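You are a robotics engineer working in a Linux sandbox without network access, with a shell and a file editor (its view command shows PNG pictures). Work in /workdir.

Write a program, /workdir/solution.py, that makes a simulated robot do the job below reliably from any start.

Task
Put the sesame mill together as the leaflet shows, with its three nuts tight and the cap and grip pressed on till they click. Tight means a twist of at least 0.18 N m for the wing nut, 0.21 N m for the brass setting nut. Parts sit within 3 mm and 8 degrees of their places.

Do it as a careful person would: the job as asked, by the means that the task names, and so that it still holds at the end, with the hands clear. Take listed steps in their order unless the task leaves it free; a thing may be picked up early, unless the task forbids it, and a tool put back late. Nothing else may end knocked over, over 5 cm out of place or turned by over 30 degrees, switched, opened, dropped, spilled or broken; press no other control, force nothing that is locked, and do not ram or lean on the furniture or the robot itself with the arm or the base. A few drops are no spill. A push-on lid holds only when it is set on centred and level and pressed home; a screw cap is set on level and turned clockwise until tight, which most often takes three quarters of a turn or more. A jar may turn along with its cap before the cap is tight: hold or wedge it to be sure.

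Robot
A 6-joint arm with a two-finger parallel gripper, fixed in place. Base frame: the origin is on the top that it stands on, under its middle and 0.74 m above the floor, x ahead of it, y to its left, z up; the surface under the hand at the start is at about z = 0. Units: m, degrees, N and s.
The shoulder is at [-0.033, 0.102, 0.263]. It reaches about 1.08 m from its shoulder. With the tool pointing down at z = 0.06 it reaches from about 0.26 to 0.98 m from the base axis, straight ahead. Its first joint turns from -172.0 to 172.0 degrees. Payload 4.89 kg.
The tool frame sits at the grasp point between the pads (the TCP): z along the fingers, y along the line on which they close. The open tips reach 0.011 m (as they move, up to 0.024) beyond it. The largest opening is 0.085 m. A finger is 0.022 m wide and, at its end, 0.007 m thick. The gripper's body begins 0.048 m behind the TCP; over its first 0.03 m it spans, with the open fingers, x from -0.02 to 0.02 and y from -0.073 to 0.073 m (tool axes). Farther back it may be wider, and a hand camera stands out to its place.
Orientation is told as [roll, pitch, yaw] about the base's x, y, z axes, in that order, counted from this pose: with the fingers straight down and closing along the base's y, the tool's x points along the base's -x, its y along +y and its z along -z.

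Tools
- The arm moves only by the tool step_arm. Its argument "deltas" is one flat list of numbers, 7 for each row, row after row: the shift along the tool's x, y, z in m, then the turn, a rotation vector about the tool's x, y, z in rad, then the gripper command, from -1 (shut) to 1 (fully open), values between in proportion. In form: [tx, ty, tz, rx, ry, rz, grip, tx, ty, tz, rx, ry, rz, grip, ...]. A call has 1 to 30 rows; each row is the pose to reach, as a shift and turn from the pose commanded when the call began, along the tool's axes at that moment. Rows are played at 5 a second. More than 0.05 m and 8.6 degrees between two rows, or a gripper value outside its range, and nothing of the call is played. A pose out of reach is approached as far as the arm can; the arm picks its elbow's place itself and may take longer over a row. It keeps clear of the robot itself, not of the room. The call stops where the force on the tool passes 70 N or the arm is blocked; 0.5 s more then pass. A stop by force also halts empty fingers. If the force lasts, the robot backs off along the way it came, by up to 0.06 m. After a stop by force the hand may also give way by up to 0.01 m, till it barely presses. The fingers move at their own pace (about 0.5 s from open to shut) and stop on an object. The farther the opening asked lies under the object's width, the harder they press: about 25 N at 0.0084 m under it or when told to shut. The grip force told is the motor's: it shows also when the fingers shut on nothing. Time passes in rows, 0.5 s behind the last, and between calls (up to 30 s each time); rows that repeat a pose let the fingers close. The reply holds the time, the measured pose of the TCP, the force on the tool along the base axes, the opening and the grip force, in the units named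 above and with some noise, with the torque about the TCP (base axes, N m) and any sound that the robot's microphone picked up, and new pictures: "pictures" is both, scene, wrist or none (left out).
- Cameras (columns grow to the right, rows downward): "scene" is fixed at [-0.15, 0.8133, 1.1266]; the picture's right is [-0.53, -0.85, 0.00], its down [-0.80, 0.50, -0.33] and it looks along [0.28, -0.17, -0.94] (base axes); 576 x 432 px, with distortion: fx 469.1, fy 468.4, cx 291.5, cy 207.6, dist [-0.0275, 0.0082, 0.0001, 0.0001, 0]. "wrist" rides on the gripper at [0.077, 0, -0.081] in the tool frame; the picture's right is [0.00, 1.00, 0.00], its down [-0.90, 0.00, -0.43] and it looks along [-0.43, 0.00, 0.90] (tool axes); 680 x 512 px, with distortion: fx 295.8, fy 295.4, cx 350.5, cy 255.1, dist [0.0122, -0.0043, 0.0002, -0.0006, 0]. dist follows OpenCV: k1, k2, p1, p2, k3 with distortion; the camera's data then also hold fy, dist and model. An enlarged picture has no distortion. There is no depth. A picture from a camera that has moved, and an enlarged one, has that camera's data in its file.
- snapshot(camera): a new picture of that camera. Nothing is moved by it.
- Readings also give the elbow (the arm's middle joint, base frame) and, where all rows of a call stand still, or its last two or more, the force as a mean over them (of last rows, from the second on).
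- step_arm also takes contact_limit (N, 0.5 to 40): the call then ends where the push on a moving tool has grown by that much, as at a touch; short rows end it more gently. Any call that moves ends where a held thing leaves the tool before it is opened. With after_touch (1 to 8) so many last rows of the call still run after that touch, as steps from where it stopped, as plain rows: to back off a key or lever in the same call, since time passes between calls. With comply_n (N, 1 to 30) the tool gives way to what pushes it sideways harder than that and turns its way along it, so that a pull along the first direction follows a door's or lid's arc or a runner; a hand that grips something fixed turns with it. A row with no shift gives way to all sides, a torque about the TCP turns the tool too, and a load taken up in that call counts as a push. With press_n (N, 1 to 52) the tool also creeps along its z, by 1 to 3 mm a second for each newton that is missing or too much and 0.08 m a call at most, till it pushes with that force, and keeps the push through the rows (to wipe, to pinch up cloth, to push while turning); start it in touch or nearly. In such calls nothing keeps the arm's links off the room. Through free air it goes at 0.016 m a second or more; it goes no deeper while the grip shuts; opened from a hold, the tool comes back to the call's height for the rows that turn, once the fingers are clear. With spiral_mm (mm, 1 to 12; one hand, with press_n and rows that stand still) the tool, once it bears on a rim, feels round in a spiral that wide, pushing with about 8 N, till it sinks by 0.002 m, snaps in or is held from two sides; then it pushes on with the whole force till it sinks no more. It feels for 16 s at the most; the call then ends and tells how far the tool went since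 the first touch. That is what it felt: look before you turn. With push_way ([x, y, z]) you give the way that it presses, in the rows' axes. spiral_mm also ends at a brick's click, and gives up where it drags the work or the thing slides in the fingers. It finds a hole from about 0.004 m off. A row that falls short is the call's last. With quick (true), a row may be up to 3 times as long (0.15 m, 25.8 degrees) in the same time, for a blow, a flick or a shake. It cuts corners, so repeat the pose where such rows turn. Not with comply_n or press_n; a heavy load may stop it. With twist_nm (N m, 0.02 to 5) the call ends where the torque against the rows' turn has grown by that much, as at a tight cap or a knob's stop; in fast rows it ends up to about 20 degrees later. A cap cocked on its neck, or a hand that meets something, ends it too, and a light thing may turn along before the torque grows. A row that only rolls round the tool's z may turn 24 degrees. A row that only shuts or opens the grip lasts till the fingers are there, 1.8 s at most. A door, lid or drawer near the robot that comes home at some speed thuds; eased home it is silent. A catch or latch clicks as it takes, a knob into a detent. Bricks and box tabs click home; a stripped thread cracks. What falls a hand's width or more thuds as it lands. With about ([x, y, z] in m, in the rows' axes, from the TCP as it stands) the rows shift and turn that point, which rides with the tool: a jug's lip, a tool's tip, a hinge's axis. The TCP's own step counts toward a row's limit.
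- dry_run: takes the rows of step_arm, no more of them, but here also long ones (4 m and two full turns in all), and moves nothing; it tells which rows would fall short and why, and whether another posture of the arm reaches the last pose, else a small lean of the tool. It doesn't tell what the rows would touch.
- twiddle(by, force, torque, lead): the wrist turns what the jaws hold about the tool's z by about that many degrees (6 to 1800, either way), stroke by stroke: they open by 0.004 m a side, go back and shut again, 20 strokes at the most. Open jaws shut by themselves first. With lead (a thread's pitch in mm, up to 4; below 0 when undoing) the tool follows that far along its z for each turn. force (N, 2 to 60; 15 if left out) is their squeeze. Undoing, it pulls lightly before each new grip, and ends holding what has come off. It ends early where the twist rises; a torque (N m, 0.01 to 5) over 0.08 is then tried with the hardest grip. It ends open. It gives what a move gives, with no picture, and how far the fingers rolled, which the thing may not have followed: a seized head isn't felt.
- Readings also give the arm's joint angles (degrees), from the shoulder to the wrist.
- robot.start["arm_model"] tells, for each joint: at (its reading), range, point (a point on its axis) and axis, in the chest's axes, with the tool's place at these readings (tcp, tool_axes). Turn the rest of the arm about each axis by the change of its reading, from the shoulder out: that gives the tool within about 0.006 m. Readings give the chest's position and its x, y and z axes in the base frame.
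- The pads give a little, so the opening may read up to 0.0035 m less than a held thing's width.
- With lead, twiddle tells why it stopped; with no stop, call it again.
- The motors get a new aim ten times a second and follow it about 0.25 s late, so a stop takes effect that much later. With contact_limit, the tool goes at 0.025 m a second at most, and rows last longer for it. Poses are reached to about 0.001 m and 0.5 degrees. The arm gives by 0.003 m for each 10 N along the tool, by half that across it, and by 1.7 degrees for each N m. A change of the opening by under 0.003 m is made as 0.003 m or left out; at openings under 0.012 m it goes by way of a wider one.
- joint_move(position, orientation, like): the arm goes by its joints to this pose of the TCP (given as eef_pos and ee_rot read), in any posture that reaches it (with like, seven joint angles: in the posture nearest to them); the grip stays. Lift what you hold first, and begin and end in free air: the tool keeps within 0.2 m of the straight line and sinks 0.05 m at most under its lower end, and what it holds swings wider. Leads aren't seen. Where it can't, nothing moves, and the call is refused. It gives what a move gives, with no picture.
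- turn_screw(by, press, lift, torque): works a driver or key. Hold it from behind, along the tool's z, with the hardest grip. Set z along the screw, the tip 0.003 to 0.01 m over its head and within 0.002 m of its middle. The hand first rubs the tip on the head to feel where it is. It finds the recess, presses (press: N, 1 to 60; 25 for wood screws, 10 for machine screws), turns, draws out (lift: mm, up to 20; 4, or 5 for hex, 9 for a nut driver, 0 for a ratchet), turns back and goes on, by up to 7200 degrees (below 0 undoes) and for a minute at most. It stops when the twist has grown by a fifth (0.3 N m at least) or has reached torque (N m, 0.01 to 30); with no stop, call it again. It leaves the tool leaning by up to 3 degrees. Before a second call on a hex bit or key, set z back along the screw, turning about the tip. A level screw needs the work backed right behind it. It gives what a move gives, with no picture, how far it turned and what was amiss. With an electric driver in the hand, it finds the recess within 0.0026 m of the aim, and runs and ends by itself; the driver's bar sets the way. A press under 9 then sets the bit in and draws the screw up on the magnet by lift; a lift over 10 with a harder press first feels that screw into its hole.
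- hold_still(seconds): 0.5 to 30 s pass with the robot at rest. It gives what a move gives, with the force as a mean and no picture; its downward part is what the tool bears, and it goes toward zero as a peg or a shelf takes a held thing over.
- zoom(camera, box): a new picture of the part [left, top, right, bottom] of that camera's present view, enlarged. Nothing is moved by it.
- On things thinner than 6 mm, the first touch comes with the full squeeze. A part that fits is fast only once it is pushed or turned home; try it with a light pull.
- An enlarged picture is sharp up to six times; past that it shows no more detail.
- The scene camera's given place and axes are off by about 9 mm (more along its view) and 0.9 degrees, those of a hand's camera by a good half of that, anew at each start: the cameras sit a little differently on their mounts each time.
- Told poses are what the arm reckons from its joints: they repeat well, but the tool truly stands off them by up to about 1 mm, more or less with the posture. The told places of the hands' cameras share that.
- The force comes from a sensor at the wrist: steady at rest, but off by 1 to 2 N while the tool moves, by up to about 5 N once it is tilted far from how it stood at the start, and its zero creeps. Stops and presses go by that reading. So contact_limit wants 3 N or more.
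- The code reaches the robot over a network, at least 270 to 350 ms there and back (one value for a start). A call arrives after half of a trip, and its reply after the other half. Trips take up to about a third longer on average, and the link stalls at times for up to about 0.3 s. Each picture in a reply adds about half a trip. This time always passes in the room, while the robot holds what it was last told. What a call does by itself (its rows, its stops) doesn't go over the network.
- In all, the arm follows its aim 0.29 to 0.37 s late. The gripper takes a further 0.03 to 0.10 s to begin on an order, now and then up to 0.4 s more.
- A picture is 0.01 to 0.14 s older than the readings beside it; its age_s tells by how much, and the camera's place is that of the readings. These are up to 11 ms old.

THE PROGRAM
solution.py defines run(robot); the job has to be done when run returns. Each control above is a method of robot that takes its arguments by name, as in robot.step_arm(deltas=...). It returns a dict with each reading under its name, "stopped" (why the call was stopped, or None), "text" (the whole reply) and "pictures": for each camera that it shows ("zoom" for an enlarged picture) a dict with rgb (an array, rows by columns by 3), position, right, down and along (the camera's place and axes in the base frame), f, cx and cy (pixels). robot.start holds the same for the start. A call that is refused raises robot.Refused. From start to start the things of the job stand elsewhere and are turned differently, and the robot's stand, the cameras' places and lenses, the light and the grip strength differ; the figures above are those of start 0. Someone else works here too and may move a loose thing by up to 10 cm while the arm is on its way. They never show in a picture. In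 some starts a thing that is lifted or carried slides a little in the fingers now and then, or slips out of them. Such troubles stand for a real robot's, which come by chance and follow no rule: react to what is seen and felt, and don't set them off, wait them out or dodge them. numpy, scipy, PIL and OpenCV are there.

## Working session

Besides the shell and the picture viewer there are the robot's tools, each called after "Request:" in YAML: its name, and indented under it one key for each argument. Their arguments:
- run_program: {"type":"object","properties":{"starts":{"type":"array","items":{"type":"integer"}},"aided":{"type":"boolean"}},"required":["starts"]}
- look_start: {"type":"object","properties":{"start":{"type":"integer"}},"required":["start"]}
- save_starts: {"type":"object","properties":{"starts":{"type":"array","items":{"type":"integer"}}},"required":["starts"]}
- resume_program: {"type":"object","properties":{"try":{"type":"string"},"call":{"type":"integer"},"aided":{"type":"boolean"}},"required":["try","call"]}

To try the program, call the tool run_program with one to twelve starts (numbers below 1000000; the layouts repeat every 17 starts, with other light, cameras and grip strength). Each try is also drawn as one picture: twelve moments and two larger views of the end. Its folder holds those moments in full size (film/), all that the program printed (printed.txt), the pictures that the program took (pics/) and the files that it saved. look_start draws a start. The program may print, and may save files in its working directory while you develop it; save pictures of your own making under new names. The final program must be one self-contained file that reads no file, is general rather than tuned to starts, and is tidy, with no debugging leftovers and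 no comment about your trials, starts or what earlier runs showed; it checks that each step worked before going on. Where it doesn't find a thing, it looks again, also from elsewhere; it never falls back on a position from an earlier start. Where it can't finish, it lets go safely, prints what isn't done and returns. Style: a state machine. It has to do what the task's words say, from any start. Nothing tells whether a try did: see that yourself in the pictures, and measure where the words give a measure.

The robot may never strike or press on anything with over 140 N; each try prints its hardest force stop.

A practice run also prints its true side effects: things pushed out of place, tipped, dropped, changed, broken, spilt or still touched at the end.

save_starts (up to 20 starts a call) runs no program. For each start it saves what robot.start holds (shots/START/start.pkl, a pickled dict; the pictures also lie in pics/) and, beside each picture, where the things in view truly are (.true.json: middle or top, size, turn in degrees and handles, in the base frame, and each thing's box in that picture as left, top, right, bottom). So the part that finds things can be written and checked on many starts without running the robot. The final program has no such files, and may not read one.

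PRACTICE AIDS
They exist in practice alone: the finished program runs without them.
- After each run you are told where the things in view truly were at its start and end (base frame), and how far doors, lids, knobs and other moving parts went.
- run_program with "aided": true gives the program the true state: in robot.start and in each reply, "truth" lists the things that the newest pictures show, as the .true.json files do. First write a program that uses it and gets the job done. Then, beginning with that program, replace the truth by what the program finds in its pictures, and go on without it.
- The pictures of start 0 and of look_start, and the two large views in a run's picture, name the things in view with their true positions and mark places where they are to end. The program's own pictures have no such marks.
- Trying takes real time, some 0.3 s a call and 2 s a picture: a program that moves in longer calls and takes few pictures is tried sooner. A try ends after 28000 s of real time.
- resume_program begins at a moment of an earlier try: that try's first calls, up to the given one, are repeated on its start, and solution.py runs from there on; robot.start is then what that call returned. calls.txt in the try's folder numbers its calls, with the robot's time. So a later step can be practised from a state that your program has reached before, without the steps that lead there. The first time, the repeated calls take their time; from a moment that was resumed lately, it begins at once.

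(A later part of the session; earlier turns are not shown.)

Request:
run_program:
  starts: [0,1,3,4,5,6,7,9,11,12,13,14]
  aided: true

```text
start 0: the program ran to its end; ended at 1548 s after 590 calls; force stops 0; side effects: none; picture: runs/025_start0/film.png
truly, at the start (base frame, m): meal drawer middle [0.305, 0.436, 0.017], turned -73.0 degrees; short brass bush middle [0.075, 0.712, 0.007], turned -86.0 degrees; lower grinding disc middle [0.083, 0.899, 0.006], turned -66.0 degrees; mill runner middle [0.085, 0.807, 0.033], turned -94.0 degrees; mill housing middle [0.401, 0.924, 0.022], turned -124.0 degrees; white spacer middle [0.167, 0.294, 0.006], turned -98.0 degrees; white spacer middle [0.258, 0.212, 0.006], turned -68.0 degrees; steel hopper middle [0.23, 0.732, 0.016], turned -82.0 degrees; mill crank middle [0.362, 0.322, 0.012], turned -82.0 degrees; blue collar middle [0.102, 0.384, 0.004], turned -114.0 degrees; wing nut middle [0.089, 0.445, 0.01], turned -86.0 degrees; wing nut middle [0.297, 0.28, 0.01], turned -89.0 degrees; crank grip middle [0.011, 0.449, 0.018], turned -109.0 degrees; brass setting nut middle [0.137, 0.476, 0.007], turned -53.0 degrees; axle cap middle [0.214, 0.323, 0.008], turned -98.0 degrees; thumb nut middle [0.223, 0.126, 0.009], turned 180.0 degrees
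truly, at the end (base frame, m): meal drawer middle [0.239, 0.601, 0.025], turned -90.0 degrees; mill runner middle [0.25, 0.6, 0.1], turned -149.0 degrees; mill housing middle [0.25, 0.6, 0.076], turned 90.0 degrees; white spacer middle [0.25, 0.536, 0.068], turned -53.0 degrees; white spacer middle [0.25, 0.664, 0.068], turned -38.0 degrees; steel hopper middle [0.25, 0.6, 0.102], turned -90.0 degrees; mill crank middle [0.251, 0.566, 0.134], turned -89.0 degrees; blue collar middle [0.25, 0.6, 0.138], turned -114.0 degrees; wing nut middle [0.25, 0.536, 0.083], turned -140.0 degrees; wing nut middle [0.25, 0.664, 0.083], turned -138.0 degrees; crank grip middle [0.251, 0.528, 0.152], turned -123.0 degrees; brass setting nut middle [0.25, 0.6, 0.149], turned -22.0 degrees; axle cap middle [0.25, 0.6, 0.168], turned -82.0 degrees
brass bush: the brass bush is not between the pads
lower disc: the arm was stopped on its way: stopped in row 3: the held thing left the tool; the commanded pose is now the measured one
The mill is together.

start 1: the program ran to its end; ended at 1449 s after 554 calls; force stops 0; side effects: none; picture: runs/025_start1/film.png
truly, at the start (base frame, m): meal drawer middle [0.164, 0.486, 0.017], turned -81.0 degrees; short brass bush middle [0.156, 0.704, 0.007], turned -51.0 degrees; lower grinding disc middle [0.073, 0.898, 0.006], turned -54.0 degrees; mill runner middle [0.071, 0.813, 0.033], turned -96.0 degrees; mill housing middle [0.294, 0.941, 0.022], turned -118.0 degrees; white spacer middle [0.097, 0.294, 0.006], turned -129.0 degrees; white spacer middle [0.409, 0.313, 0.006], turned -76.0 degrees; steel hopper middle [0.254, 0.773, 0.016], turned -76.0 degrees; mill crank middle [0.316, 0.311, 0.012],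 turned -99.0 degrees; blue collar middle [0.218, 0.35, 0.004], turned -63.0 degrees; wing nut middle [0.299, 0.412, 0.01], turned -93.0 degrees; wing nut middle [0.254, 0.405, 0.01], turned -103.0 degrees; crank grip middle [0.096, 0.387, 0.018], turned -112.0 degrees; brass setting nut middle [0.053, 0.574, 0.007], turned -104.0 degrees; axle cap middle [0.078, 0.34, 0.008], turned -117.0 degrees
truly, at the end (base frame, m): meal drawer middle [0.238, 0.6, 0.025], turned -90.0 degrees; mill runner middle [0.25, 0.6, 0.1], turned -150.0 degrees; mill housing middle [0.25, 0.6, 0.076], turned 90.0 degrees; white spacer middle [0.25, 0.664, 0.068], turned 93.0 degrees; white spacer middle [0.25, 0.536, 0.068], turned -16.0 degrees; steel hopper middle [0.25, 0.6, 0.102], turned -76.0 degrees; mill crank middle [0.249, 0.566, 0.134], turned -92.0 degrees; blue collar middle [0.25, 0.6, 0.138], turned -30.0 degrees; wing nut middle [0.25, 0.536, 0.083], turned -140.0 degrees; wing nut middle [0.25, 0.664, 0.083], turned -136.0 degrees; crank grip middle [0.248, 0.528, 0.152], turned -111.0 degrees; brass setting nut middle [0.25, 0.6, 0.149], turned -138.0 degrees; axle cap middle [0.25, 0.6, 0.168], turned -117.0 degrees; mill leaflet middle [0.496, 0.687, 0.133], turned -91.0 degrees
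The mill is together.

start 3: the program ran to its end; ended at 1607 s after 600 calls; force stops 0; side effects: none; picture: runs/025_start3/film.png
truly, at the start (base frame, m): meal drawer middle [0.188, 0.466, 0.017], turned -106.0 degrees; short brass bush middle [0.112, 0.704, 0.007], turned -117.0 degrees; lower grinding disc middle [0.033, 0.795, 0.006], turned -130.0 degrees; mill runner middle [0.169, 0.829, 0.033], turned -82.0 degrees; mill housing middle [0.387, 0.895, 0.022], turned -94.0 degrees; white spacer middle [0.211, 0.236, 0.006], turned -81.0 degrees; white spacer middle [0.27, 0.218, 0.006], turned -78.0 degrees; steel hopper middle [0.276, 0.721, 0.016], turned -79.0 degrees; mill crank middle [0.382, 0.384, 0.012], turned -58.0 degrees; blue collar middle [0.215, 0.317, 0.004], turned -66.0 degrees; wing nut middle [0.328, 0.474, 0.01], turned -120.0 degrees; wing nut middle [0.307, 0.401, 0.01], turned -122.0 degrees; crank grip middle [0.05, 0.52, 0.018], turned -96.0 degrees; brass setting nut middle [0.1, 0.572, 0.007], turned -98.0 degrees; axle cap middle [0.264, 0.359, 0.008], turned -121.0 degrees
truly, at the end (base frame, m): meal drawer middle [0.238, 0.601, 0.025], turned -90.0 degrees; mill runner middle [0.25, 0.6, 0.1], turned -89.0 degrees; mill housing middle [0.25, 0.599, 0.076], turned 90.0 degrees; white spacer middle [0.25, 0.665, 0.068], turned -72.0 degrees; white spacer middle [0.25, 0.536, 0.068], turned -5.0 degrees; steel hopper middle [0.25, 0.6, 0.102], turned -80.0 degrees; mill crank middle [0.25, 0.566, 0.134], turned -90.0 degrees; blue collar middle [0.25, 0.6, 0.138], turned -80.0 degrees; wing nut middle [0.25, 0.536, 0.083], turned -139.0 degrees; wing nut middle [0.25, 0.664, 0.083],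 turned -133.0 degrees; crank grip middle [0.25, 0.528, 0.152], turned -111.0 degrees; brass setting nut middle [0.25, 0.6, 0.149], turned -11.0 degrees; axle cap middle [0.25, 0.6, 0.168], turned -105.0 degrees
brass bush: the brass bush is not between the pads
hopper: it is no longer where it was
hopper: it is no longer where it was
hopper: it is no longer where it was
The mill is together.

start 4: the program ran to its end; ended at 1460 s after 553 calls; force stops 0; side effects: none; picture: runs/025_start4/film.png
truly, at the start (base frame, m): meal drawer middle [0.322, 0.489, 0.017], turned -108.0 degrees; short brass bush middle [0.067, 0.678, 0.007], turned -90.0 degrees; lower grinding disc middle [0.101, 0.906, 0.006], turned -76.0 degrees; mill runner middle [0.138, 0.795, 0.033], turned -73.0 degrees; mill housing middle [0.219, 0.954, 0.022], turned -71.0 degrees; white spacer middle [0.079, 0.22, 0.006], turned -56.0 degrees; white spacer middle [0.394, 0.284, 0.006], turned -96.0 degrees; steel hopper middle [0.277, 0.722, 0.016], turned -88.0 degrees; mill crank middle [0.386, 0.37, 0.012], turned -93.0 degrees; blue collar middle [0.272, 0.319, 0.004], turned -128.0 degrees; wing nut middle [0.331, 0.397, 0.01], turned -118.0 degrees; wing nut middle [0.318, 0.335, 0.01], turned -89.0 degrees; crank grip middle [0.212, 0.425, 0.018], turned -98.0 degrees; brass setting nut middle [0.071, 0.58, 0.007], turned -77.0 degrees; axle cap middle [0.256, 0.384, 0.008], turned -77.0 degrees
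truly, at the end (base frame, m): meal drawer middle [0.239, 0.6, 0.025], turned -90.0 degrees; mill runner middle [0.25, 0.6, 0.1], turned -90.0 degrees; mill housing middle [0.251, 0.6, 0.076], turned 90.0 degrees; white spacer middle [0.251, 0.664, 0.068], turned -86.0 degrees; white spacer middle [0.25, 0.536, 0.068], turned -20.0 degrees; steel hopper middle [0.251, 0.601, 0.102], turned -87.0 degrees; mill crank middle [0.25, 0.566, 0.134], turned -90.0 degrees; blue collar middle [0.25, 0.6, 0.138], turned -129.0 degrees; wing nut middle [0.25, 0.536, 0.083], turned -142.0 degrees; wing nut middle [0.25, 0.664, 0.083], turned -137.0 degrees; crank grip middle [0.25, 0.528, 0.152], turned -99.0 degrees; brass setting nut middle [0.25, 0.6, 0.149], turned -61.0 degrees; axle cap middle [0.25, 0.6, 0.168], turned -17.0 degrees
brass bush: the brass bush is not between the pads
The mill is together.

start 5: the program ran to its end; ended at 1263 s after 496 calls; force stops 0; side effects: none; picture: runs/025_start5/film.png
truly, at the start (base frame, m): meal drawer middle [0.344, 0.494, 0.017], turned -112.0 degrees; short brass bush middle [0.083, 0.743, 0.007], turned -121.0 degrees; lower grinding disc middle [0.155, 0.863, 0.006], turned -58.0 degrees; mill runner middle [0.07, 0.829, 0.033], turned -82.0 degrees; mill housing middle [0.28, 0.937, 0.022], turned -64.0 degrees; white spacer middle [0.216, 0.236, 0.006], turned -76.0 degrees; white spacer middle [0.411, 0.251, 0.006], turned -97.0 degrees; steel hopper middle [0.369, 0.681, 0.016], turned -75.0 degrees; mill crank middle [0.267, 0.355, 0.012], turned -92.0 degrees; blue collar middle [0.08, 0.355, 0.004], turned -61.0 degrees; wing nut middle [0.098, 0.425, 0.01], turned -79.0 degrees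; wing nut middle [0.323, 0.401, 0.01], turned -87.0 degrees; crank grip middle [0.188, 0.505, 0.018], turned -67.0 degrees; brass setting nut middle [0.12, 0.491, 0.007], turned -113.0 degrees; axle cap middle [0.177, 0.374, 0.008], turned -93.0 degrees; mill leaflet middle [0.55, 0.578, 0.133], turned -91.0 degrees
truly, at the end (base frame, m): meal drawer middle [0.239, 0.6, 0.025], turned -90.0 degrees; mill runner middle [0.25, 0.6, 0.1], turned -89.0 degrees; mill housing middle [0.25, 0.601, 0.076], turned 90.0 degrees; white spacer middle [0.251, 0.664, 0.068], turned -61.0 degrees; white spacer middle [0.25, 0.535, 0.068], turned -22.0 degrees; steel hopper middle [0.369, 0.681, 0.016], turned -75.0 degrees; mill crank middle [0.267, 0.355, 0.012], turned -92.0 degrees; blue collar middle [0.08, 0.355, 0.004], turned -61.0 degrees; wing nut middle [0.178, 0.521, 0.007], turned -141.0 degrees; wing nut middle [0.25, 0.536, 0.083], turned -141.0 degrees; crank grip middle [0.19, 0.504, 0.018], turned -67.0 degrees; brass setting nut middle [0.12, 0.491, 0.007], turned -113.0 degrees; axle cap middle [0.177, 0.374, 0.008], turned -93.0 degrees
first wing nut: the arm was stopped on its way: stopped in row 11: the held thing left the tool; the commanded pose is now the measured one
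first wing nut: the fingers have no room round it
second wing nut: it is not to be seen
second wing nut: it is not to be seen
second wing nut: it is not to be seen
second wing nut: it is not to be seen
second wing nut: it is not to be seen
second wing nut: it is not to be seen
second wing nut: it is not to be seen
second wing nut: it is not to be seen
second wing nut: it is not to be seen
Not done: second wing nut, hopper, crank, blue collar, brass setting nut, axle cap, crank grip

start 6: the program ran to its end; ended at 378 s after 178 calls; force stops 0; side effects: none; picture: runs/025_start6/film.png
truly, at the start (base frame, m): meal drawer middle [0.208, 0.484, 0.017], turned -77.0 degrees; short brass bush middle [0.253, 0.755, 0.007], turned -89.0 degrees; lower grinding disc middle [0.111, 0.894, 0.006], turned -81.0 degrees; mill runner middle [0.081, 0.77, 0.033], turned -68.0 degrees; mill housing middle [0.272, 0.919, 0.022], turned -100.0 degrees; white spacer middle [0.343, 0.261, 0.006], turned -60.0 degrees; white spacer middle [0.232, 0.325, 0.006], turned -67.0 degrees; steel hopper middle [0.368, 0.686, 0.016], turned -102.0 degrees; mill crank middle [0.386, 0.419, 0.012], turned -124.0 degrees; blue collar middle [0.061, 0.351, 0.004], turned -61.0 degrees; wing nut middle [0.3, 0.381, 0.01], turned -77.0 degrees; wing nut middle [0.104, 0.296, 0.01], turned -90.0 degrees; crank grip middle [0.112, 0.394, 0.018], turned -110.0 degrees; brass setting nut middle [0.104, 0.51, 0.007], turned -112.0 degrees; axle cap middle [0.21, 0.275, 0.008], turned -118.0 degrees; mill leaflet middle [0.547, 0.523, 0.133], turned -92.0 degrees
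truly, at the end (base frame, m): meal drawer middle [0.239, 0.6, 0.025], turned -90.0 degrees; short brass bush middle [0.25, 0.6, 0.061], turned -16.0 degrees; lower grinding disc middle [0.1, 1.014, 0.006], turned -73.0 degrees; mill runner middle [0.081, 0.77, 0.033], turned -68.0 degrees; mill housing middle [0.272, 0.919, 0.022], turned -100.0 degrees; white spacer middle [0.343, 0.261, 0.006], turned -60.0 degrees; white spacer middle [0.232, 0.325, 0.006], turned -67.0 degrees; steel hopper middle [0.368, 0.686, 0.016], turned -102.0 degrees; mill crank middle [0.386, 0.419, 0.012], turned -124.0 degrees; blue collar middle [0.061, 0.351, 0.004], turned -61.0 degrees; wing nut middle [0.3, 0.381, 0.01], turned -77.0 degrees; wing nut middle [0.104, 0.296, 0.01], turned -90.0 degrees; crank grip middle [0.112, 0.394, 0.018], turned -110.0 degrees; brass setting nut middle [0.104, 0.51, 0.007], turned -112.0 degrees; axle cap middle [0.21, 0.275, 0.008], turned -118.0 degrees
lower disc: it is no longer where it was
lower disc: the arm was stopped on its way: stopped in row 4: the held thing left the tool; the commanded pose is now the measured one
lower disc: the lower disc is not between the pads
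lower disc: the lower disc is not between the pads
lower disc: the fingers have no room round it
lower disc: the fingers have no room round it
lower disc: the fingers have no room round it
lower disc: the fingers have no room round it
lower disc: the fingers have no room round it
Not done: lower disc, runner, housing, first spacer, second spacer, first wing nut, second wing nut, hopper, crank, blue collar, brass setting nut, axle cap, crank grip

start 7: the program ran to its end; ended at 1460 s after 539 calls; force stops 0; side effects: none; picture: runs/025_start7/film.png
truly, at the start (base frame, m): meal drawer middle [0.253, 0.438, 0.017], turned -85.0 degrees; short brass bush middle [0.111, 0.643, 0.007], turned -86.0 degrees; lower grinding disc middle [0.187, 0.91, 0.006], turned -94.0 degrees; mill runner middle [0.102, 0.816, 0.033], turned -76.0 degrees; mill housing middle [0.338, 0.942, 0.022], turned -66.0 degrees; white spacer middle [0.125, 0.372, 0.006], turned -52.0 degrees; white spacer middle [0.374, 0.37, 0.006], turned -94.0 degrees; steel hopper middle [0.262, 0.767, 0.016], turned -87.0 degrees; mill crank middle [0.354, 0.456, 0.012], turned -97.0 degrees; blue collar middle [0.25, 0.291, 0.004], turned -79.0 degrees; wing nut middle [0.234, 0.353, 0.01], turned -109.0 degrees; wing nut middle [0.074, 0.353, 0.01], turned -60.0 degrees; crank grip middle [0.086, 0.419, 0.018], turned -73.0 degrees; brass setting nut middle [0.147, 0.484, 0.007], turned -115.0 degrees; axle cap middle [0.039, 0.411, 0.008], turned -74.0 degrees
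truly, at the end (base frame, m): meal drawer middle [0.239, 0.6, 0.025], turned -90.0 degrees; mill runner middle [0.25, 0.6, 0.1], turned -88.0 degrees; mill housing middle [0.25, 0.599, 0.076], turned 90.0 degrees; white spacer middle [0.25, 0.536, 0.068], turned -52.0 degrees; white spacer middle [0.25, 0.664, 0.068], turned -65.0 degrees; steel hopper middle [0.25, 0.6, 0.102], turned -87.0 degrees; mill crank middle [0.251, 0.566, 0.134], turned -89.0 degrees; blue collar middle [0.25, 0.6, 0.138], turned -34.0 degrees; wing nut middle [0.25, 0.664, 0.083], turned -138.0 degrees; wing nut middle [0.25, 0.536, 0.083], turned -138.0 degrees; crank grip middle [0.252, 0.528, 0.152], turned -87.0 degrees; brass setting nut middle [0.25, 0.6, 0.149], turned -83.0 degrees; axle cap middle [0.25, 0.6, 0.168], turned -45.0 degrees
first wing nut: it is no longer where it was
The mill is together.

start 9: the program ran to its end; ended at 1675 s after 684 calls; force stops 0; side effects: none; picture: runs/025_start9/film.png
truly, at the start (base frame, m): meal drawer middle [0.297, 0.447, 0.017], turned -94.0 degrees; short brass bush middle [0.051, 0.668, 0.007], turned -129.0 degrees; lower grinding disc middle [0.168, 0.794, 0.006], turned -101.0 degrees; mill runner middle [0.058, 0.801, 0.033], turned -93.0 degrees; mill housing middle [0.28, 0.955, 0.022], turned -77.0 degrees; white spacer middle [0.247, 0.288, 0.006], turned -111.0 degrees; white spacer middle [0.228, 0.225, 0.006], turned -68.0 degrees; steel hopper middle [0.278, 0.765, 0.016], turned -82.0 degrees; mill crank middle [0.304, 0.352, 0.012], turned -76.0 degrees; blue collar middle [0.238, 0.349, 0.004], turned -61.0 degrees; wing nut middle [0.093, 0.479, 0.01], turned -100.0 degrees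; wing nut middle [0.096, 0.424, 0.01], turned -78.0 degrees; crank grip middle [0.137, 0.511, 0.018], turned -108.0 degrees; brass setting nut middle [0.081, 0.576, 0.007], turned -88.0 degrees; axle cap middle [0.203, 0.4, 0.008], turned -113.0 degrees
truly, at the end (base frame, m): meal drawer middle [0.238, 0.601, 0.025], turned -90.0 degrees; mill runner middle [0.25, 0.6, 0.1], turned -148.0 degrees; mill housing middle [0.25, 0.6, 0.076], turned 90.0 degrees; white spacer middle [0.25, 0.664, 0.068], turned 129.0 degrees; white spacer middle [0.25, 0.536, 0.068], turned -144.0 degrees; steel hopper middle [0.251, 0.6, 0.102], turned -83.0 degrees; mill crank middle [0.25, 0.566, 0.134], turned -90.0 degrees; blue collar middle [0.25, 0.6, 0.138], turned -54.0 degrees; wing nut middle [0.25, 0.664, 0.083], turned -139.0 degrees; wing nut middle [0.25, 0.536, 0.083], turned -136.0 degrees; crank grip middle [0.25, 0.528, 0.152], turned -122.0 degrees; brass setting nut middle [0.25, 0.6, 0.149], turned -137.0 degrees; axle cap middle [0.25, 0.6, 0.168], turned -99.0 degrees
second wing nut: it is not tight yet
second wing nut: it is not tight yet
second wing nut: it is not tight yet
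The mill is together.

start 11: the program ran to its end; ended at 1476 s after 549 calls; force stops 0; side effects: none; picture: runs/025_start11/film.png
truly, at the start (base frame, m): meal drawer middle [0.26, 0.453, 0.017], turned -94.0 degrees; short brass bush middle [0.174, 0.787, 0.007], turned -81.0 degrees; lower grinding disc middle [0.064, 0.907, 0.006], turned -117.0 degrees; mill runner middle [0.061, 0.798, 0.033], turned -111.0 degrees; mill housing middle [0.188, 0.922, 0.022], turned -97.0 degrees; white spacer middle [0.207, 0.308, 0.006], turned -80.0 degrees; white spacer middle [0.405, 0.277, 0.006], turned -64.0 degrees; steel hopper middle [0.28, 0.736, 0.016], turned -123.0 degrees; mill crank middle [0.358, 0.44, 0.012], turned -96.0 degrees; blue collar middle [0.016, 0.372, 0.004], turned -105.0 degrees; wing nut middle [0.255, 0.337, 0.01], turned -120.0 degrees; wing nut middle [0.297, 0.375, 0.01], turned -100.0 degrees; crank grip middle [0.184, 0.387, 0.018], turned -105.0 degrees; brass setting nut middle [0.175, 0.524, 0.007], turned -107.0 degrees; axle cap middle [0.102, 0.384, 0.008], turned -60.0 degrees
truly, at the end (base frame, m): meal drawer middle [0.239, 0.6, 0.025], turned -90.0 degrees; mill runner middle [0.25, 0.6, 0.1], turned -150.0 degrees; mill housing middle [0.251, 0.6, 0.076], turned -90.0 degrees; white spacer middle [0.25, 0.664, 0.068], turned 145.0 degrees; white spacer middle [0.25, 0.535, 0.068], turned 12.0 degrees; steel hopper middle [0.25, 0.6, 0.102], turned -123.0 degrees; mill crank middle [0.25, 0.565, 0.134], turned -91.0 degrees; blue collar middle [0.251, 0.6, 0.138], turned -114.0 degrees; wing nut middle [0.25, 0.664, 0.083], turned -136.0 degrees; wing nut middle [0.25, 0.536,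 0.083], turned -139.0 degrees; crank grip middle [0.249, 0.528, 0.152], turned -104.0 degrees; brass setting nut middle [0.25, 0.6, 0.149], turned -139.0 degrees; axle cap middle [0.25, 0.6, 0.168], turned -60.0 degrees
lower disc: the lower disc is not between the pads
The mill is together.

start 12: the program ran to its end; ended at 1463 s after 526 calls; force stops 0; side effects: none; picture: runs/025_start12/film.png
truly, at the start (base frame, m): meal drawer middle [0.33, 0.43, 0.017], turned -103.0 degrees; short brass bush middle [0.139, 0.73, 0.007], turned -87.0 degrees; lower grinding disc middle [0.077, 0.929, 0.006], turned -81.0 degrees; mill runner middle [0.074, 0.731, 0.033], turned -71.0 degrees; mill housing middle [0.216, 0.911, 0.022], turned -109.0 degrees; white spacer middle [0.156, 0.214, 0.006], turned -52.0 degrees; white spacer middle [0.247, 0.21, 0.006], turned -56.0 degrees; steel hopper middle [0.238, 0.721, 0.016], turned -70.0 degrees; mill crank middle [0.348, 0.309, 0.012], turned -83.0 degrees; blue collar middle [0.088, 0.386, 0.004], turned -66.0 degrees; wing nut middle [0.196, 0.45, 0.01], turned -124.0 degrees; wing nut middle [0.104, 0.315, 0.01], turned -90.0 degrees; crank grip middle [0.232, 0.358, 0.018], turned -75.0 degrees; brass setting nut middle [0.109, 0.482, 0.007], turned -113.0 degrees; axle cap middle [0.024, 0.342, 0.008], turned -76.0 degrees
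truly, at the end (base frame, m): meal drawer middle [0.239, 0.599, 0.025], turned -90.0 degrees; mill runner middle [0.25, 0.6, 0.1], turned -89.0 degrees; mill housing middle [0.251, 0.6, 0.076], turned -90.0 degrees; white spacer middle [0.251, 0.664, 0.068], turned -37.0 degrees; white spacer middle [0.25, 0.536, 0.068], turned -116.0 degrees; steel hopper middle [0.251, 0.6, 0.102], turned -86.0 degrees; mill crank middle [0.251, 0.566, 0.134], turned -90.0 degrees; blue collar middle [0.25, 0.6, 0.138], turned -53.0 degrees; wing nut middle [0.25, 0.664, 0.083], turned -134.0 degrees; wing nut middle [0.25, 0.536, 0.083], turned -136.0 degrees; crank grip middle [0.251, 0.528, 0.152], turned -60.0 degrees; brass setting nut middle [0.25, 0.6, 0.149], turned -102.0 degrees; axle cap middle [0.25, 0.6, 0.168], turned -91.0 degrees; mill leaflet middle [0.468, 0.706, 0.133], turned -83.0 degrees
drawer: it is no longer where it was
The mill is together.

start 13: the program ran to its end; ended at 1448 s after 541 calls; force stops 0; side effects: none; picture: runs/025_start13/film.png
truly, at the start (base frame, m): meal drawer middle [0.235, 0.476, 0.017], turned -108.0 degrees; short brass bush middle [0.109, 0.667, 0.007], turned -95.0 degrees; lower grinding disc middle [0.053, 0.873, 0.006], turned -123.0 degrees; mill runner middle [0.174, 0.825, 0.033], turned -73.0 degrees; mill housing middle [0.197, 0.965, 0.022], turned -91.0 degrees; white spacer middle [0.13, 0.254, 0.006], turned -80.0 degrees; white spacer middle [0.272, 0.261, 0.006], turned -72.0 degrees; steel hopper middle [0.302, 0.795, 0.016], turned -75.0 degrees; mill crank middle [0.331, 0.351, 0.012], turned -55.0 degrees; blue collar middle [0.205, 0.332, 0.004], turned -95.0 degrees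; wing nut middle [0.253, 0.391, 0.01], turned -108.0 degrees; wing nut middle [0.253, 0.323, 0.01], turned -82.0 degrees; crank grip middle [0.112, 0.446, 0.018], turned -68.0 degrees; brass setting nut middle [0.136, 0.504, 0.007], turned -86.0 degrees; axle cap middle [0.116, 0.321, 0.008], turned -61.0 degrees; thumb nut middle [0.223, 0.126, 0.009], turned 180.0 degrees
truly, at the end (base frame, m): meal drawer middle [0.239, 0.6, 0.025], turned -90.0 degrees; mill runner middle [0.25, 0.6, 0.1], turned -90.0 degrees; mill housing middle [0.25, 0.6, 0.076], turned 90.0 degrees; white spacer middle [0.25, 0.536, 0.068], turned -170.0 degrees; white spacer middle [0.25, 0.664, 0.068], turned 167.0 degrees; steel hopper middle [0.25, 0.6, 0.102], turned -74.0 degrees; mill crank middle [0.251, 0.566, 0.134], turned -90.0 degrees; blue collar middle [0.25, 0.6, 0.138], turned -110.0 degrees; wing nut middle [0.25, 0.664, 0.083], turned -137.0 degrees; wing nut middle [0.25, 0.536, 0.083], turned -134.0 degrees; crank grip middle [0.251, 0.528, 0.152], turned -69.0 degrees; brass setting nut middle [0.25, 0.6, 0.149], turned -57.0 degrees; axle cap middle [0.25, 0.6, 0.168], turned -61.0 degrees
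The mill is together.

start 14: the program ran to its end; ended at 1422 s after 516 calls; force stops 0; side effects: none; picture: runs/025_start14/film.png
truly, at the start (base frame, m): meal drawer middle [0.253, 0.438, 0.017], turned -99.0 degrees; short brass bush middle [0.159, 0.674, 0.007], turned -83.0 degrees; lower grinding disc middle [0.151, 0.863, 0.006], turned -91.0 degrees; mill runner middle [0.045, 0.725, 0.033], turned -92.0 degrees; mill housing middle [0.259, 0.96, 0.022], turned -81.0 degrees; white spacer middle [0.226, 0.275, 0.006], turned -98.0 degrees; white spacer middle [0.322, 0.211, 0.006], turned -121.0 degrees; steel hopper middle [0.239, 0.746, 0.016], turned -74.0 degrees; mill crank middle [0.296, 0.338, 0.012], turned -90.0 degrees; blue collar middle [0.149, 0.382, 0.004], turned -106.0 degrees; wing nut middle [0.105, 0.364, 0.01], turned -107.0 degrees; wing nut middle [0.178, 0.32, 0.01], turned -89.0 degrees; crank grip middle [0.104, 0.461, 0.018], turned -128.0 degrees; brass setting nut middle [0.1, 0.532, 0.007], turned -82.0 degrees; axle cap middle [0.016, 0.395, 0.008], turned -126.0 degrees
truly, at the end (base frame, m): meal drawer middle [0.238, 0.599, 0.025], turned -90.0 degrees; mill runner middle [0.25, 0.6, 0.1], turned -149.0 degrees; mill housing middle [0.25, 0.6, 0.076], turned 90.0 degrees; white spacer middle [0.25, 0.664, 0.068], turned 141.0 degrees; white spacer middle [0.25, 0.536, 0.068], turned -46.0 degrees; steel hopper middle [0.25, 0.6, 0.102], turned -89.0 degrees; mill crank middle [0.251, 0.566, 0.134], turned -89.0 degrees; blue collar middle [0.25, 0.6, 0.138], turned -78.0 degrees; wing nut middle [0.25, 0.536, 0.083], turned -136.0 degrees; wing nut middle [0.25, 0.664, 0.083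], turned -136.0 degrees; crank grip middle [0.251, 0.528, 0.152], turned -141.0 degrees; brass setting nut middle [0.25, 0.6, 0.149], turned -44.0 degrees; axle cap middle [0.25, 0.6, 0.168], turned -141.0 degrees; mill leaflet middle [0.489, 0.638, 0.133], turned -103.0 degrees
The mill is together.
```

```bash
cd /workdir && python3 rep.py runs/025_start0 runs/025_start3 runs/025_start4 runs/025_start5 runs/025_start6 | cut -c1-230
```

```text
== runs/025_start0 real 33 min
  79   seated drawer [-1.27  0.04  0.02 -0.82] 0.54 | est [234.8 600.7  25. ] true [239 601  25] t0 y-90.0 z[0.008, 0.042]
  85 STATE recover brass bush t=188
  89 STATE find brass bush t=195
  122     > step_arm heard: thud
  122     > step_arm stopped in row 3: the held thing left the tool; the commanded pose is now the measured one
  122 STATE recover lower disc t=279
  126 STATE find lower disc t=284
  130   found lower disc 0.08/0.43[251. 774.] 0.05/0.36[260. 768.]
  292   tighten first wing nut 12 74.0  9 steps, first peak 0.24, last 0.32  14.0
  391   tighten second wing nut 12 74.1  10 steps, first peak 0.26, last 0.34  14.0
  398   confirm hopper [-0.73 -0.82 -0.01] 0.55 | est [227.  731.8  16. ] true [230 732  16] t0 y-82.0 z[0.0, 0.032]
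  403   inspect hopper [-0.13  1.   -0.1  -1.   -0.  ] 0.57 | est [247.5 600.9 188.5] true [250 601 189] t0 y-97.0 z[0.172, 0.205]
  409   spiral hopper -0.7 ['the tool went since the first touch: [-0.0008, -0.0048, -0.0018]']
  427   spiral crank -1.4 ['the tool went since the first touch: [0.0013, -0.0017, -0.0118]', 'stopped in row 2: it sank and bears again, or is held from two sides; the commanded pose is now the measure
  433   seated crank [0.   0.13 0.08 0.4 ] 0.56 | est [248.9 566.  132.9] true [251 565 132] t5 y-89.0 z[0.116, 0.148]
  528   tighten brass setting nut 7 142.0  14 steps, first peak 0.32, last 0.36  31.2
  554   press axle cap 16 1 175.3
  560   crank crank [1.26 0.45 0.   0.53] 0.73 | est [249.7 566.7 134. ] true [251 566 134] t0 y-89.0 z[0.122, 0.146]
  563   confirm crank grip [-0.28 -0.72  0.  ] 0.53 | est [  9.5 448.7  17.5] true [ 11 449  18] t0 y-109.0 z[0.0, 0.036]
  586   press crank grip 22 1 169.5
== runs/025_start3 real 33 min
  40   confirm drawer [-0.48  0.12  0.  ] 0.53 | est [188.  466.4  17. ] true [188 466  17] t0 y-106.0 z[0.0, 0.034]
  65 STATE recover brass bush t=152
  69 STATE find brass bush t=159
  73   found brass bush 
  75   seated brass bush [ 0.   -0.04  4.3   0.  ] 0.18 | est [250.7 599.9  64.8] true [ 70 615   7] t0 y-111.0 z[0.0, 0.013]
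  170   spiral first spacer 0.1 ['the tool went since the first touch: [-0.0009, -0.0002, -0.0004]', 'stopped in row 2: it sank and bears again, or is held from two sides; the commanded pose is now the 
  285   tighten first wing nut 12 74.5  7 steps, first peak 0.36, last 0.36  13.6
  382   tighten second wing nut 12 74.7  8 steps, first peak 0.31, last 0.31  13.6
  390   confirm hopper [0.97 0.91 0.  ] 0.43 | est [278.  721.6  16. ] true [276 721  16] t0 y-79.0 z[0.0, 0.032]
  390 STATE recover hopper t=1096
  394 STATE find hopper t=1104
  401   confirm hopper [1.34 1.31 0.01] 0.4 | est [278.1 721.8  16. ] true [276 721  16] t0 y-79.0 z[0.0, 0.032]
  401 STATE recover hopper t=1118
  405 STATE find hopper t=1126
  412   confirm hopper [1.37 0.7  0.01] 0.39 | est [278.2 721.4  16. ] true [276 721  16] t0 y-79.0 z[0.0, 0.032]
  412 STATE recover hopper t=1140
  416 STATE find hopper t=1148
  423   confirm hopper [0.7  0.78 0.01] 0.48 | est [277.7 721.5  16. ] true [276 721  16] t0 y-79.0 z[0.0, 0.032]
  448   spiral crank -1.6 ['the tool went since the first touch: [0.0, -0.0011, -0.0009]', 'stopped in row 2: it sank and bears again, or is held from two sides; the commanded pose is now the measured o
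  540   tighten brass setting nut 7 142.7  10 steps, first peak 0.22, last 0.33  31.3
  559   seated axle cap [-0.    0.43  2.02  0.  ] 0.95 | est [250.7 600.4 170. ] true [250 600 169] t0 y-106.0 z[0.161, 0.177]
  569   press axle cap 29 1 176.5
  575   crank crank [ 0.66 -0.04  0.   -0.11] 0.7 | est [251.4 565.6 134. ] true [250 566 134] t0 y-90.0 z[0.122, 0.146]
  578   confirm crank grip [-0.08 -0.28  0.  ] 0.53 | est [ 50.5 519.5  17.5] true [ 50 520  18] t0 y-96.0 z[0.0, 0.036]
  583   inspect crank grip [-0.16 -0.04  0.18 -0.49 -0.  ] 0.56 | est [250.8 527.7 168.7] true [251 528 169] t0 y-111.0 z[0.151, 0.187]
  596   press crank grip 13 1 170.8
== runs/025_start4 real 30 min
  45   inspect drawer [-0.93 -0.13  0.41  0.19  0.2 ] 0.57 | est [131.3 600.2  45.5] true [132 600  45] t0 y-90.0 z[0.028, 0.062]
  65 STATE recover brass bush t=149
  69 STATE find brass bush t=156
  272   tighten first wing nut 11 74.0  21 steps, first peak 0.19, last 0.36  14.0
  372   tighten second wing nut 12 74.2  10 steps, first peak 0.29, last 0.33  13.700000000000001
  403   spiral crank -2.0 ['the tool went since the first touch: [0.0003, -0.0006, -0.0015]', 'stopped in row 2: it sank and bears again, or is held from two sides; the commanded pose is now the measure
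  409   seated crank [-0.09  0.2   1.13 -0.21] 0.56 | est [250.5 565.7 133.9] true [250 565 132] t4 y-90.0 z[0.117, 0.148]
  493   tighten brass setting nut 7 142.3  7 steps, first peak 0.35, last 0.35  31.099999999999998
  520   press axle cap 24 1 175.5
  526   crank crank [ 0.83  0.36  0.   -0.8 ] 0.65 | est [250.8 566.3 134. ] true [250 566 134] t0 y-90.0 z[0.122, 0.146]
  529   confirm crank grip [-0.05 -0.82  0.  ] 0.39 | est [211.5 424.3  17.5] true [212 425  18] t0 y-98.0 z[0.0, 0.036]
  534   inspect crank grip [-0.33  0.07  0.15 -0.52 -0.  ] 0.48 | est [249.1 528.  168.7] true [250 529 169] t0 y-98.0 z[0.151, 0.187]
  549   press crank grip 20 1 169.7
== runs/025_start5 real 26 min
  45   inspect drawer [-0.18 -0.05  0.43  0.2   0.23] 0.43 | est [132.3 599.2  45.3] true [132 600  45] t0 y-90.0 z[0.028, 0.062]
  120   spiral housing -1.3 ['the tool went since the first touch: [0.0006, 0.0018, -0.0017]']
  164     > step_arm heard: thud
  164     > step_arm stopped in row 11: the held thing left the tool; the commanded pose is now the measured one
  164 STATE recover first wing nut t=424
  168 STATE find first wing nut t=429
  172   found first wing nut 0.24/0.60[176. 524.] 0.19/1.00[271. 698.]
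  172 STATE recover first wing nut t=436
  176 STATE find first wing nut t=443
  180   found first wing nut 0.14/0.38[175. 524.] 0.08/0.41[280. 698.]
  182   seated first wing nut [-0.   -0.02  1.53  1.54] 0.33 | est [250.4 535.4  85. ] true [178 521   7] t90 y-141.0 z[-0.005, 0.018] [323 401  10] t0 y-87.0 z[0.0, 0.019]
  198   found second wing nut 0.14/0.47[403. 710.] 0.11/0.33[174. 524.]
  294   tighten first wing nut 12 74.3  10 steps, first peak 0.28, last 0.36  13.5
  298 STATE find second wing nut t=786
  300   seated second wing nut [ 0.   -0.1   0.81 -0.75] 0.29 | est [250.6 663.3  84.3] true [178 521   7] t90 y-141.0 z[-0.005, 0.018] [250 536  83] t0 y-141.0 z[0.074, 0.093]
  316   found second wing nut 0.14/0.41[176. 524.]
  316 STATE recover second wing nut t=836
  320 STATE find second wing nut t=849
  322   seated second wing nut [ 0.   -0.14  1.53  1.02] 0.31 | est [250.6 663.2  85. ] true [178 521   7] t90 y-141.0 z[-0.005, 0.018] [250 536  83] t0 y-141.0 z[0.074, 0.093]
  338   found second wing nut 0.13/0.46[175. 521.] 0.09/0.45[184. 532.]
  338 STATE recover second wing nut t=888
  342 STATE find second wing nut t=901
  344   seated second wing nut [ 0.   -0.02  1.67  0.61] 0.32 | est [250.6 663.4  85.2] true [178 521   7] t90 y-141.0 z[-0.005, 0.018] [250 536  83] t0 y-141.0 z[0.074, 0.093]
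  360   found crank 0.67/0.63[269. 389.]
  360   found second wing nut 0.13/0.43[404. 710.] 0.13/0.38[173. 523.]
  360 STATE recover second wing nut t=941
  364 STATE find second wing nut t=953
  366   seated second wing nut [ 0.01 -0.18  1.79  0.62] 0.34 | est [250.6 663.2  85.3] true [178 521   7] t90 y-141.0 z[-0.005, 0.018] [250 536  83] t0 y-141.0 z[0.074, 0.093]
  382   found second wing nut 0.16/0.46[174. 521.]
  382 STATE recover second wing nut t=993
  386 STATE find second wing nut t=1005
  388   seated second wing nut [ 0.   -0.04  1.59 -0.08] 0.31 | est [250.6 663.3  85.1] true [178 521   7] t90 y-141.0 z[-0.005, 0.018] [250 536  83] t0 y-141.0 z[0.074, 0.093]
  404   found second wing nut 0.14/0.41[176. 524.]
  404 STATE recover second wing nut t=1042
  408 STATE find second wing nut t=1054
  410   seated second wing nut [ 0.01 -0.08  1.66  0.33] 0.28 | est [250.6 663.3  85.2] true [178 521   7] t90 y-141.0 z[-0.005, 0.018] [250 536  83] t0 y-141.0 z[0.074, 0.093]
  426   found crank grip 0.33/0.63[190. 504.]
  426   found second wing nut 0.11/0.42[175. 521.] 0.08/0.43[410. 703.]
  426 STATE recover second wing nut t=1091
  430 STATE find second wing nut t=1104
  432   seated second wing nut [-0.01  0.01  0.57  0.81] 0.27 | est [250.6 663.4  84.1] true [178 521   7] t90 y-141.0 z[-0.005, 0.018] [250 536  83] t0 y-141.0 z[0.074, 0.093]
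  448   found second wing nut 0.12/0.41[404. 709.] 0.11/0.34[174. 523.]
  448 STATE recover second wing nut t=1145
  452 STATE find second wing nut t=1158
  454   seated second wing nut [ 0.01 -0.01  1.61 -0.17] 0.31 | est [250.6 663.4  85.1] true [178 521   7] t90 y-141.0 z[-0.005, 0.018] [250 536  83] t0 y-141.0 z[0.074, 0.093]
  470   found second wing nut 0.16/0.45[174. 521.]
  470 STATE recover second wing nut t=1199
  474 STATE find second wing nut t=1211
  476   seated second wing nut [0.   0.01 1.13 0.45] 0.31 | est [250.6 663.4  84.6] true [178 521   7] t90 y-141.0 z[-0.005, 0.018] [250 536  83] t0 y-141.0 z[0.074, 0.093]
  492   found second wing nut 0.14/0.42[176. 524.]
  492 STATE give_up second wing nut t=1250
== runs/025_start6 real 8 min
  36   found hopper 0.81/0.62[367. 685.] 0.11/0.32[364. 694.]
  36   found second wing nut 0.37/0.63[298. 381.] 0.25/0.43[341. 262.]
  40   confirm drawer [ 2.81 -0.54  0.  ] 0.6 | est [208.8 483.3  17. ] true [208 484  17] t0 y-77.0 z[0.0, 0.034]
  45   inspect drawer [-0.18 -0.24 -0.02 -0.28 -0.24] 0.52 | est [131.3 598.2  44.9] true [131 599  45] t0 y-90.0 z[0.028, 0.062]
  62   confirm brass bush [ 3.73  1.8  -0.  ] 0.83 | est [254.  756.3   6.5] true [253 755   7] t0 y-89.0 z[0.0, 0.013]
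  71   spiral brass bush 28.2 []
  81   confirm lower disc [ 4.  -4.8  0. ] 0.0 | est [112.6 888.1   5.9] true [ 92 968   6] t0 y-81.0 z[0.0, 0.012]
  81 STATE recover lower disc t=197
  85 STATE find lower disc t=204
  93   confirm lower disc [2.75 1.32 0.  ] 0.93 | est [ 94.5 966.3   5.9] true [ 92 968   6] t0 y-81.0 z[0.0, 0.012]
  96     > step_arm stopped in row 4: the held thing left the tool; the commanded pose is now the measured one
  96 STATE recover lower disc t=230
  100 STATE find lower disc t=236
  110     > step_arm stopped in row 2: the held thing left the tool; the commanded pose is now the measured one
  110 STATE recover lower disc t=261
  114 STATE find lower disc t=268
  124 STATE recover lower disc t=295
  128 STATE find lower disc t=302
  132   found lower disc 0.40/0.63[  99. 1012.]
  134 STATE recover lower disc t=313
  138 STATE find lower disc t=320
  142   found lower disc 0.38/0.60[ 100. 1012.]
  144 STATE recover lower disc t=327
  148 STATE find lower disc t=335
  152   found lower disc 0.39/0.60[  99. 1012.]
  154 STATE recover lower disc t=342
  158 STATE find lower disc t=349
  164 STATE recover lower disc t=356
  168 STATE find lower disc t=363
  174 STATE give_up lower disc t=370
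```

```bash
cd /workdir && python3 rep.py runs/025_start1 runs/025_start7 runs/025_start9 runs/025_start11 runs/025_start12 runs/025_start13 runs/025_start14 | cut -c1-230
```

```text
== runs/025_start1 real 30 min
  40   confirm drawer [ 0.2  -0.54  0.  ] 0.57 | est [164.3 486.3  17. ] true [164 486  17] t0 y-81.0 z[0.0, 0.034]
  252   tighten first wing nut 12 74.0  9 steps, first peak 0.27, last 0.32  13.899999999999999
  349   tighten second wing nut 12 74.1  9 steps, first peak 0.27, last 0.31  13.6
  384   spiral crank -0.2 ['the tool went since the first touch: [-0.001, -0.0015, -0.0118]', 'stopped in row 2: it sank and bears again, or is held from two sides; the commanded pose is now the measure
  390   seated crank [-0.02  0.01  0.94 -1.07] 0.55 | est [250.  565.4 132.5] true [250 565 132] t5 y-90.0 z[0.116, 0.148]
  495   tighten brass setting nut 7 142.2  23 steps, first peak 0.12, last 0.37  31.3
  521   press axle cap 15 1 175.7
  527   crank crank [ 0.48  0.15  0.   -2.42] 0.81 | est [249.3 566.3 134. ] true [249 566 134] t0 y-92.0 z[0.122, 0.146]
  535   inspect crank grip [-0.35 -0.05  0.18 -0.61 -0.  ] 0.54 | est [247.1 528.2 168.4] true [247 529 169] t0 y-112.0 z[0.151, 0.187]
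  545   seated crank grip [-0.06 -0.01  1.09 -0.  ] 0.46 | est [247.2 528.5 152.6] true [247 528 153] t0 y-111.0 z[0.135, 0.171]
  550   press crank grip 12 1 169.9
== runs/025_start7 real 30 min
  64   confirm brass bush [ 0.08  0.62 -0.  ] 0.56 | est [111.5 642.9   6.5] true [111 643   7] t0 y-86.0 z[0.0, 0.013]
  156   confirm first wing nut [ 4.62 -5.66 -0.  ] 0.26 | est [ 78.6 346.5   9.5] true [234 353  10] t0 y-109.0 z[0.0, 0.019] [-17 383  10] t0 y-57.0 z[0.0, 0.019]
  156 STATE recover first wing nut t=396
  160 STATE find first wing nut t=403
  258   tighten first wing nut 12 74.2  8 steps, first peak 0.35, last 0.35  13.700000000000001
  356   tighten second wing nut 12 74.0  10 steps, first peak 0.23, last 0.34  13.700000000000001
  386   spiral crank -0.9 ['the tool went since the first touch: [0.001, -0.0011, -0.0005]', 'stopped in row 2: it sank and bears again, or is held from two sides; the commanded pose is now the measured
  392   seated crank [-0.06  0.21  0.71  1.24] 0.53 | est [251.9 565.  133.5] true [251 565 132] t4 y-88.0 z[0.117, 0.148]
  474   tighten brass setting nut 7 142.1  4 steps, first peak 0.35, last 0.35  30.8
  504   press axle cap 29 1 175.3
  510   crank crank [0.7  0.07 0.   1.32] 0.76 | est [251.9 565.3 134. ] true [251 566 134] t0 y-89.0 z[0.122, 0.146]
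  518   inspect crank grip [-0.25 -0.18  0.15 -0.64 -0.  ] 0.55 | est [252.3 527.  168.6] true [252 528 169] t0 y-87.0 z[0.151, 0.187]
  535   press crank grip 16 1 169.6
== runs/025_start9 real 35 min
  63   confirm brass bush [ 0.57  0.1  -0.  ] 0.56 | est [ 49.9 669.    6.5] true [ 51 668   7] t0 y-129.0 z[0.0, 0.013]
  135   spiral first spacer -0.2 ['the tool went since the first touch: [0.0003, -0.001, 0.0]', 'stopped in row 2: it sank and bears again, or is held from two sides; the commanded pose is now the measu
  165   inspect first wing nut [ 1.07  0.02 -0.04  0.31  0.16] 0.8 | est [250.  537.3 104.9] true [ 93 479  10] t0 y-100.0 z[0.0, 0.019] [250 536 106] t0 y-119.0 z[0.096, 0.115]
  256   tighten first wing nut 11 74.0  20 steps, first peak 0.28, last 0.35  13.6
  320   tighten second wing nut 0 79.5  36 steps, first peak 0.07, last 0.03  13.899999999999999
  322 STATE recover second wing nut t=813
  393   tighten second wing nut 4 77.1  36 steps, first peak 0.07, last 0.01  13.299999999999999
  395 STATE recover second wing nut t=980
  401   seated second wing nut [  0.03  -0.09   2.71 -57.63] 0.75 | est [249.2 664.8  86.2] true [250 664  87] t0 y-58.0 z[0.077, 0.096] [250 536  83] t0 y-136.0 z[0.074, 0.093]
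  451   tighten second wing nut 1 76.0  36 steps, first peak 0.03, last 0.01  13.899999999999999
  453 STATE recover second wing nut t=1089
  459   seated second wing nut [  0.02  -0.25   1.91 -44.55] 0.65 | est [249.2 664.7  85.4] true [250 664  86] t0 y-44.0 z[0.076, 0.095] [250 536  83] t0 y-136.0 z[0.074, 0.093]
  498   tighten second wing nut 4 74.0  10 steps, first peak 0.28, last 0.34  13.6
  525   inspect crank [-0.89 -0.08  0.13  0.8   0.57] 0.61 | est [250.4 565.9 185.8] true [251 565 185] t0 y-88.0 z[0.173, 0.197]
  528   spiral crank 0.0 ['the tool went since the first touch: [-0.0001, -0.001, -0.0118]', 'stopped in row 2: it sank and bears again, or is held from two sides; the commanded pose is now the measured
  534   seated crank [-0.07 -0.03  0.84  0.4 ] 0.51 | est [250.3 565.9 132.4] true [251 565 132] t4 y-88.0 z[0.117, 0.148]
  623   tighten brass setting nut 7 142.1  13 steps, first peak 0.11, last 0.36  31.3
  651   press axle cap 22 1 175.1
  657   crank crank [ 0.89 -0.19  0.   -0.62] 0.7 | est [249.9 566.5 134. ] true [250 566 134] t0 y-90.0 z[0.122, 0.146]
  660   confirm crank grip [ 0.29 -0.87  0.  ] 0.56 | est [135.6 511.6  17.5] true [137 511  18] t0 y-108.0 z[0.0, 0.036]
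  665   inspect crank grip [-0.17  0.14  0.09 -0.61 -0.  ] 0.53 | est [248.6 528.4 168.3] true [250 528 169] t0 y-123.0 z[0.151, 0.187]
  673   seated crank grip [-0.04  0.11  1.21 -0.  ] 0.48 | est [248.7 529.  152.7] true [250 528 153] t0 y-123.0 z[0.135, 0.171]
  680   press crank grip 22 1 169.4
== runs/025_start11 real 32 min
  40   confirm drawer [-0.23 -0.19  0.  ] 0.55 | est [259.6 452.   17. ] true [260 453  17] t0 y-94.0 z[0.0, 0.034]
  45   inspect drawer [-0.02  0.01  0.27  0.07  0.72] 0.48 | est [132.4 598.6  45.3] true [133 599  45] t0 y-90.0 z[0.028, 0.062]
  80 STATE recover lower disc t=193
  84 STATE find lower disc t=200
  268   tighten first wing nut 11 74.1  21 steps, first peak 0.20, last 0.34  13.700000000000001
  280   inspect second wing nut [ 1.15 -0.16 -0.09  0.39 -0.47] 0.85 | est [251.1 663.5 104.6] true [250 664 105] t0 y-121.0 z[0.095, 0.115] [250 536  83] t0 y-139.0 z[0.074, 0.093]
  365   tighten second wing nut 12 74.7  9 steps, first peak 0.28, last 0.31  13.700000000000001
  395   spiral crank -1.1 ['the tool went since the first touch: [0.001, -0.001, -0.0008]', 'stopped in row 2: it sank and bears again, or is held from two sides; the commanded pose is now the measured 
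  401   seated crank [-0.09 -0.02  1.05 -0.1 ] 0.51 | est [250.9 563.7 132.6] true [251 565 132] t4 y-89.0 z[0.117, 0.148]
  426   inspect brass setting nut [ 0.87 -0.23  0.12 -0.19 -0.  ] 0.83 | est [251.3 599.3 180.8] true [250 600 181] t0 y-122.0 z[0.174, 0.188]
  492   tighten brass setting nut 7 142.2  13 steps, first peak 0.15, last 0.33  31.099999999999998
  517   press axle cap 16 1 175.5
  523   crank crank [ 0.73  0.06  0.   -1.51] 0.59 | est [250.5 564.6 134. ] true [250 565 134] t0 y-91.0 z[0.122, 0.146]
  526   confirm crank grip [0.14 0.07 0.  ] 0.46 | est [184.2 385.3  17.5] true [184 387  18] t0 y-105.0 z[0.0, 0.036]
  531   inspect crank grip [-0.13 -0.21  0.16 -0.43 -0.  ] 0.41 | est [248.6 526.7 168.6] true [249 528 169] t0 y-105.0 z[0.151, 0.187]
  545   press crank grip 19 1 169.6
== runs/025_start12 real 30 min
  40   confirm drawer [ 6.06  6.35 -0.  ] 0.12 | est [335.  436.5  17. ] true [409 423  17] t0 y-102.0 z[0.0, 0.034]
  40 STATE recover drawer t=93
  44 STATE find drawer t=101
  56   inspect drawer [-0.27  0.32  0.19  0.34  0.53] 0.57 | est [131.4 599.4  45.2] true [132 600  45] t0 y-90.0 z[0.028, 0.062]
  253   tighten first wing nut 12 74.0  6 steps, first peak 0.32, last 0.32  13.700000000000001
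  349   tighten second wing nut 12 74.0  8 steps, first peak 0.31, last 0.31  13.700000000000001
  382   spiral crank -1.1 ['the tool went since the first touch: [0.0, -0.0014, -0.0003]', 'stopped in row 2: it sank and bears again, or is held from two sides; the commanded pose is now the measured o
  388   seated crank [-0.08  0.28  0.85 -0.6 ] 0.57 | est [250.3 565.1 133.6] true [251 565 132] t4 y-89.0 z[0.117, 0.148]
  468   tighten brass setting nut 7 142.6  1 steps, first peak 0.48, last 0.48  31.2
  494   press axle cap 15 1 175.6
  500   crank crank [0.64 0.55 0.   0.27] 0.8 | est [250.8 565.8 134. ] true [251 566 134] t0 y-90.0 z[0.122, 0.146]
  508   inspect crank grip [-0.11  0.04  0.17 -0.59  0.  ] 0.55 | est [250.  527.  168.6] true [251 528 169] t0 y-60.0 z[0.151, 0.187]
  516   seated crank grip [-0.02  0.51  0.78 -0.  ] 0.55 | est [250.3 528.  152.3] true [251 529 153] t0 y-60.0 z[0.135, 0.171]
  522   press crank grip 17 1 169.6
== runs/025_start13 real 29 min
  60   confirm drawer [-0.6  0.6 -0. ] 0.53 | est [234.8 476.   17. ] true [235 476  17] t0 y-108.0 z[0.0, 0.034]
  263   tighten first wing nut 12 74.1  7 steps, first peak 0.33, last 0.33  13.700000000000001
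  360   tighten second wing nut 12 74.6  9 steps, first peak 0.28, last 0.31  13.700000000000001
  392   spiral crank -1.6 ['the tool went since the first touch: [0.0005, -0.0016, -0.0118]', 'stopped in row 2: it sank and bears again, or is held from two sides; the commanded pose is now the measure
  398   seated crank [-0.08  0.23  0.84  0.91] 0.53 | est [250.8 565.4 133.6] true [251 565 132] t4 y-90.0 z[0.117, 0.148]
  481   tighten brass setting nut 7 142.3  6 steps, first peak 0.38, last 0.38  31.2
  508   press axle cap 16 1 175.9
  514   crank crank [ 1.2   0.37  0.   -0.26] 0.72 | est [251.3 566.  134. ] true [251 566 134] t0 y-90.0 z[0.122, 0.146]
  537   press crank grip 18 1 170.1
== runs/025_start14 real 28 min
  246   tighten first wing nut 12 74.4  7 steps, first peak 0.31, last 0.31  13.700000000000001
  343   tighten second wing nut 12 74.3  8 steps, first peak 0.32, last 0.32  13.700000000000001
  356   inspect hopper [ 0.67  1.2  -0.01  0.34  0.  ] 0.89 | est [249.2 600.9 188.3] true [250 601 189] t0 y-90.0 z[0.172, 0.205]
  374   spiral crank -1.4 ['the tool went since the first touch: [0.0005, -0.0013, -0.0118]', 'stopped in row 2: it sank and bears again, or is held from two sides; the commanded pose is now the measure
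  458   tighten brass setting nut 7 142.2  1 steps, first peak 0.39, last 0.39  31.2
  486   press axle cap 21 1 175.4
  492   crank crank [1.02 0.5  0.   0.67] 0.77 | est [250.7 566.2 134. ] true [251 566 134] t0 y-89.0 z[0.122, 0.146]
  495   confirm crank grip [-0.27  0.04  0.  ] 0.5 | est [103.4 460.3  17.5] true [104 461  18] t0 y-128.0 z[0.0, 0.036]
  500   inspect crank grip [-0.59  0.56  0.17 -0.64  0.  ] 0.55 | est [249.2 527.6 168.8] true [250 528 169] t0 y-142.0 z[0.151, 0.187]
  512   press crank grip 13 1 169.9
```

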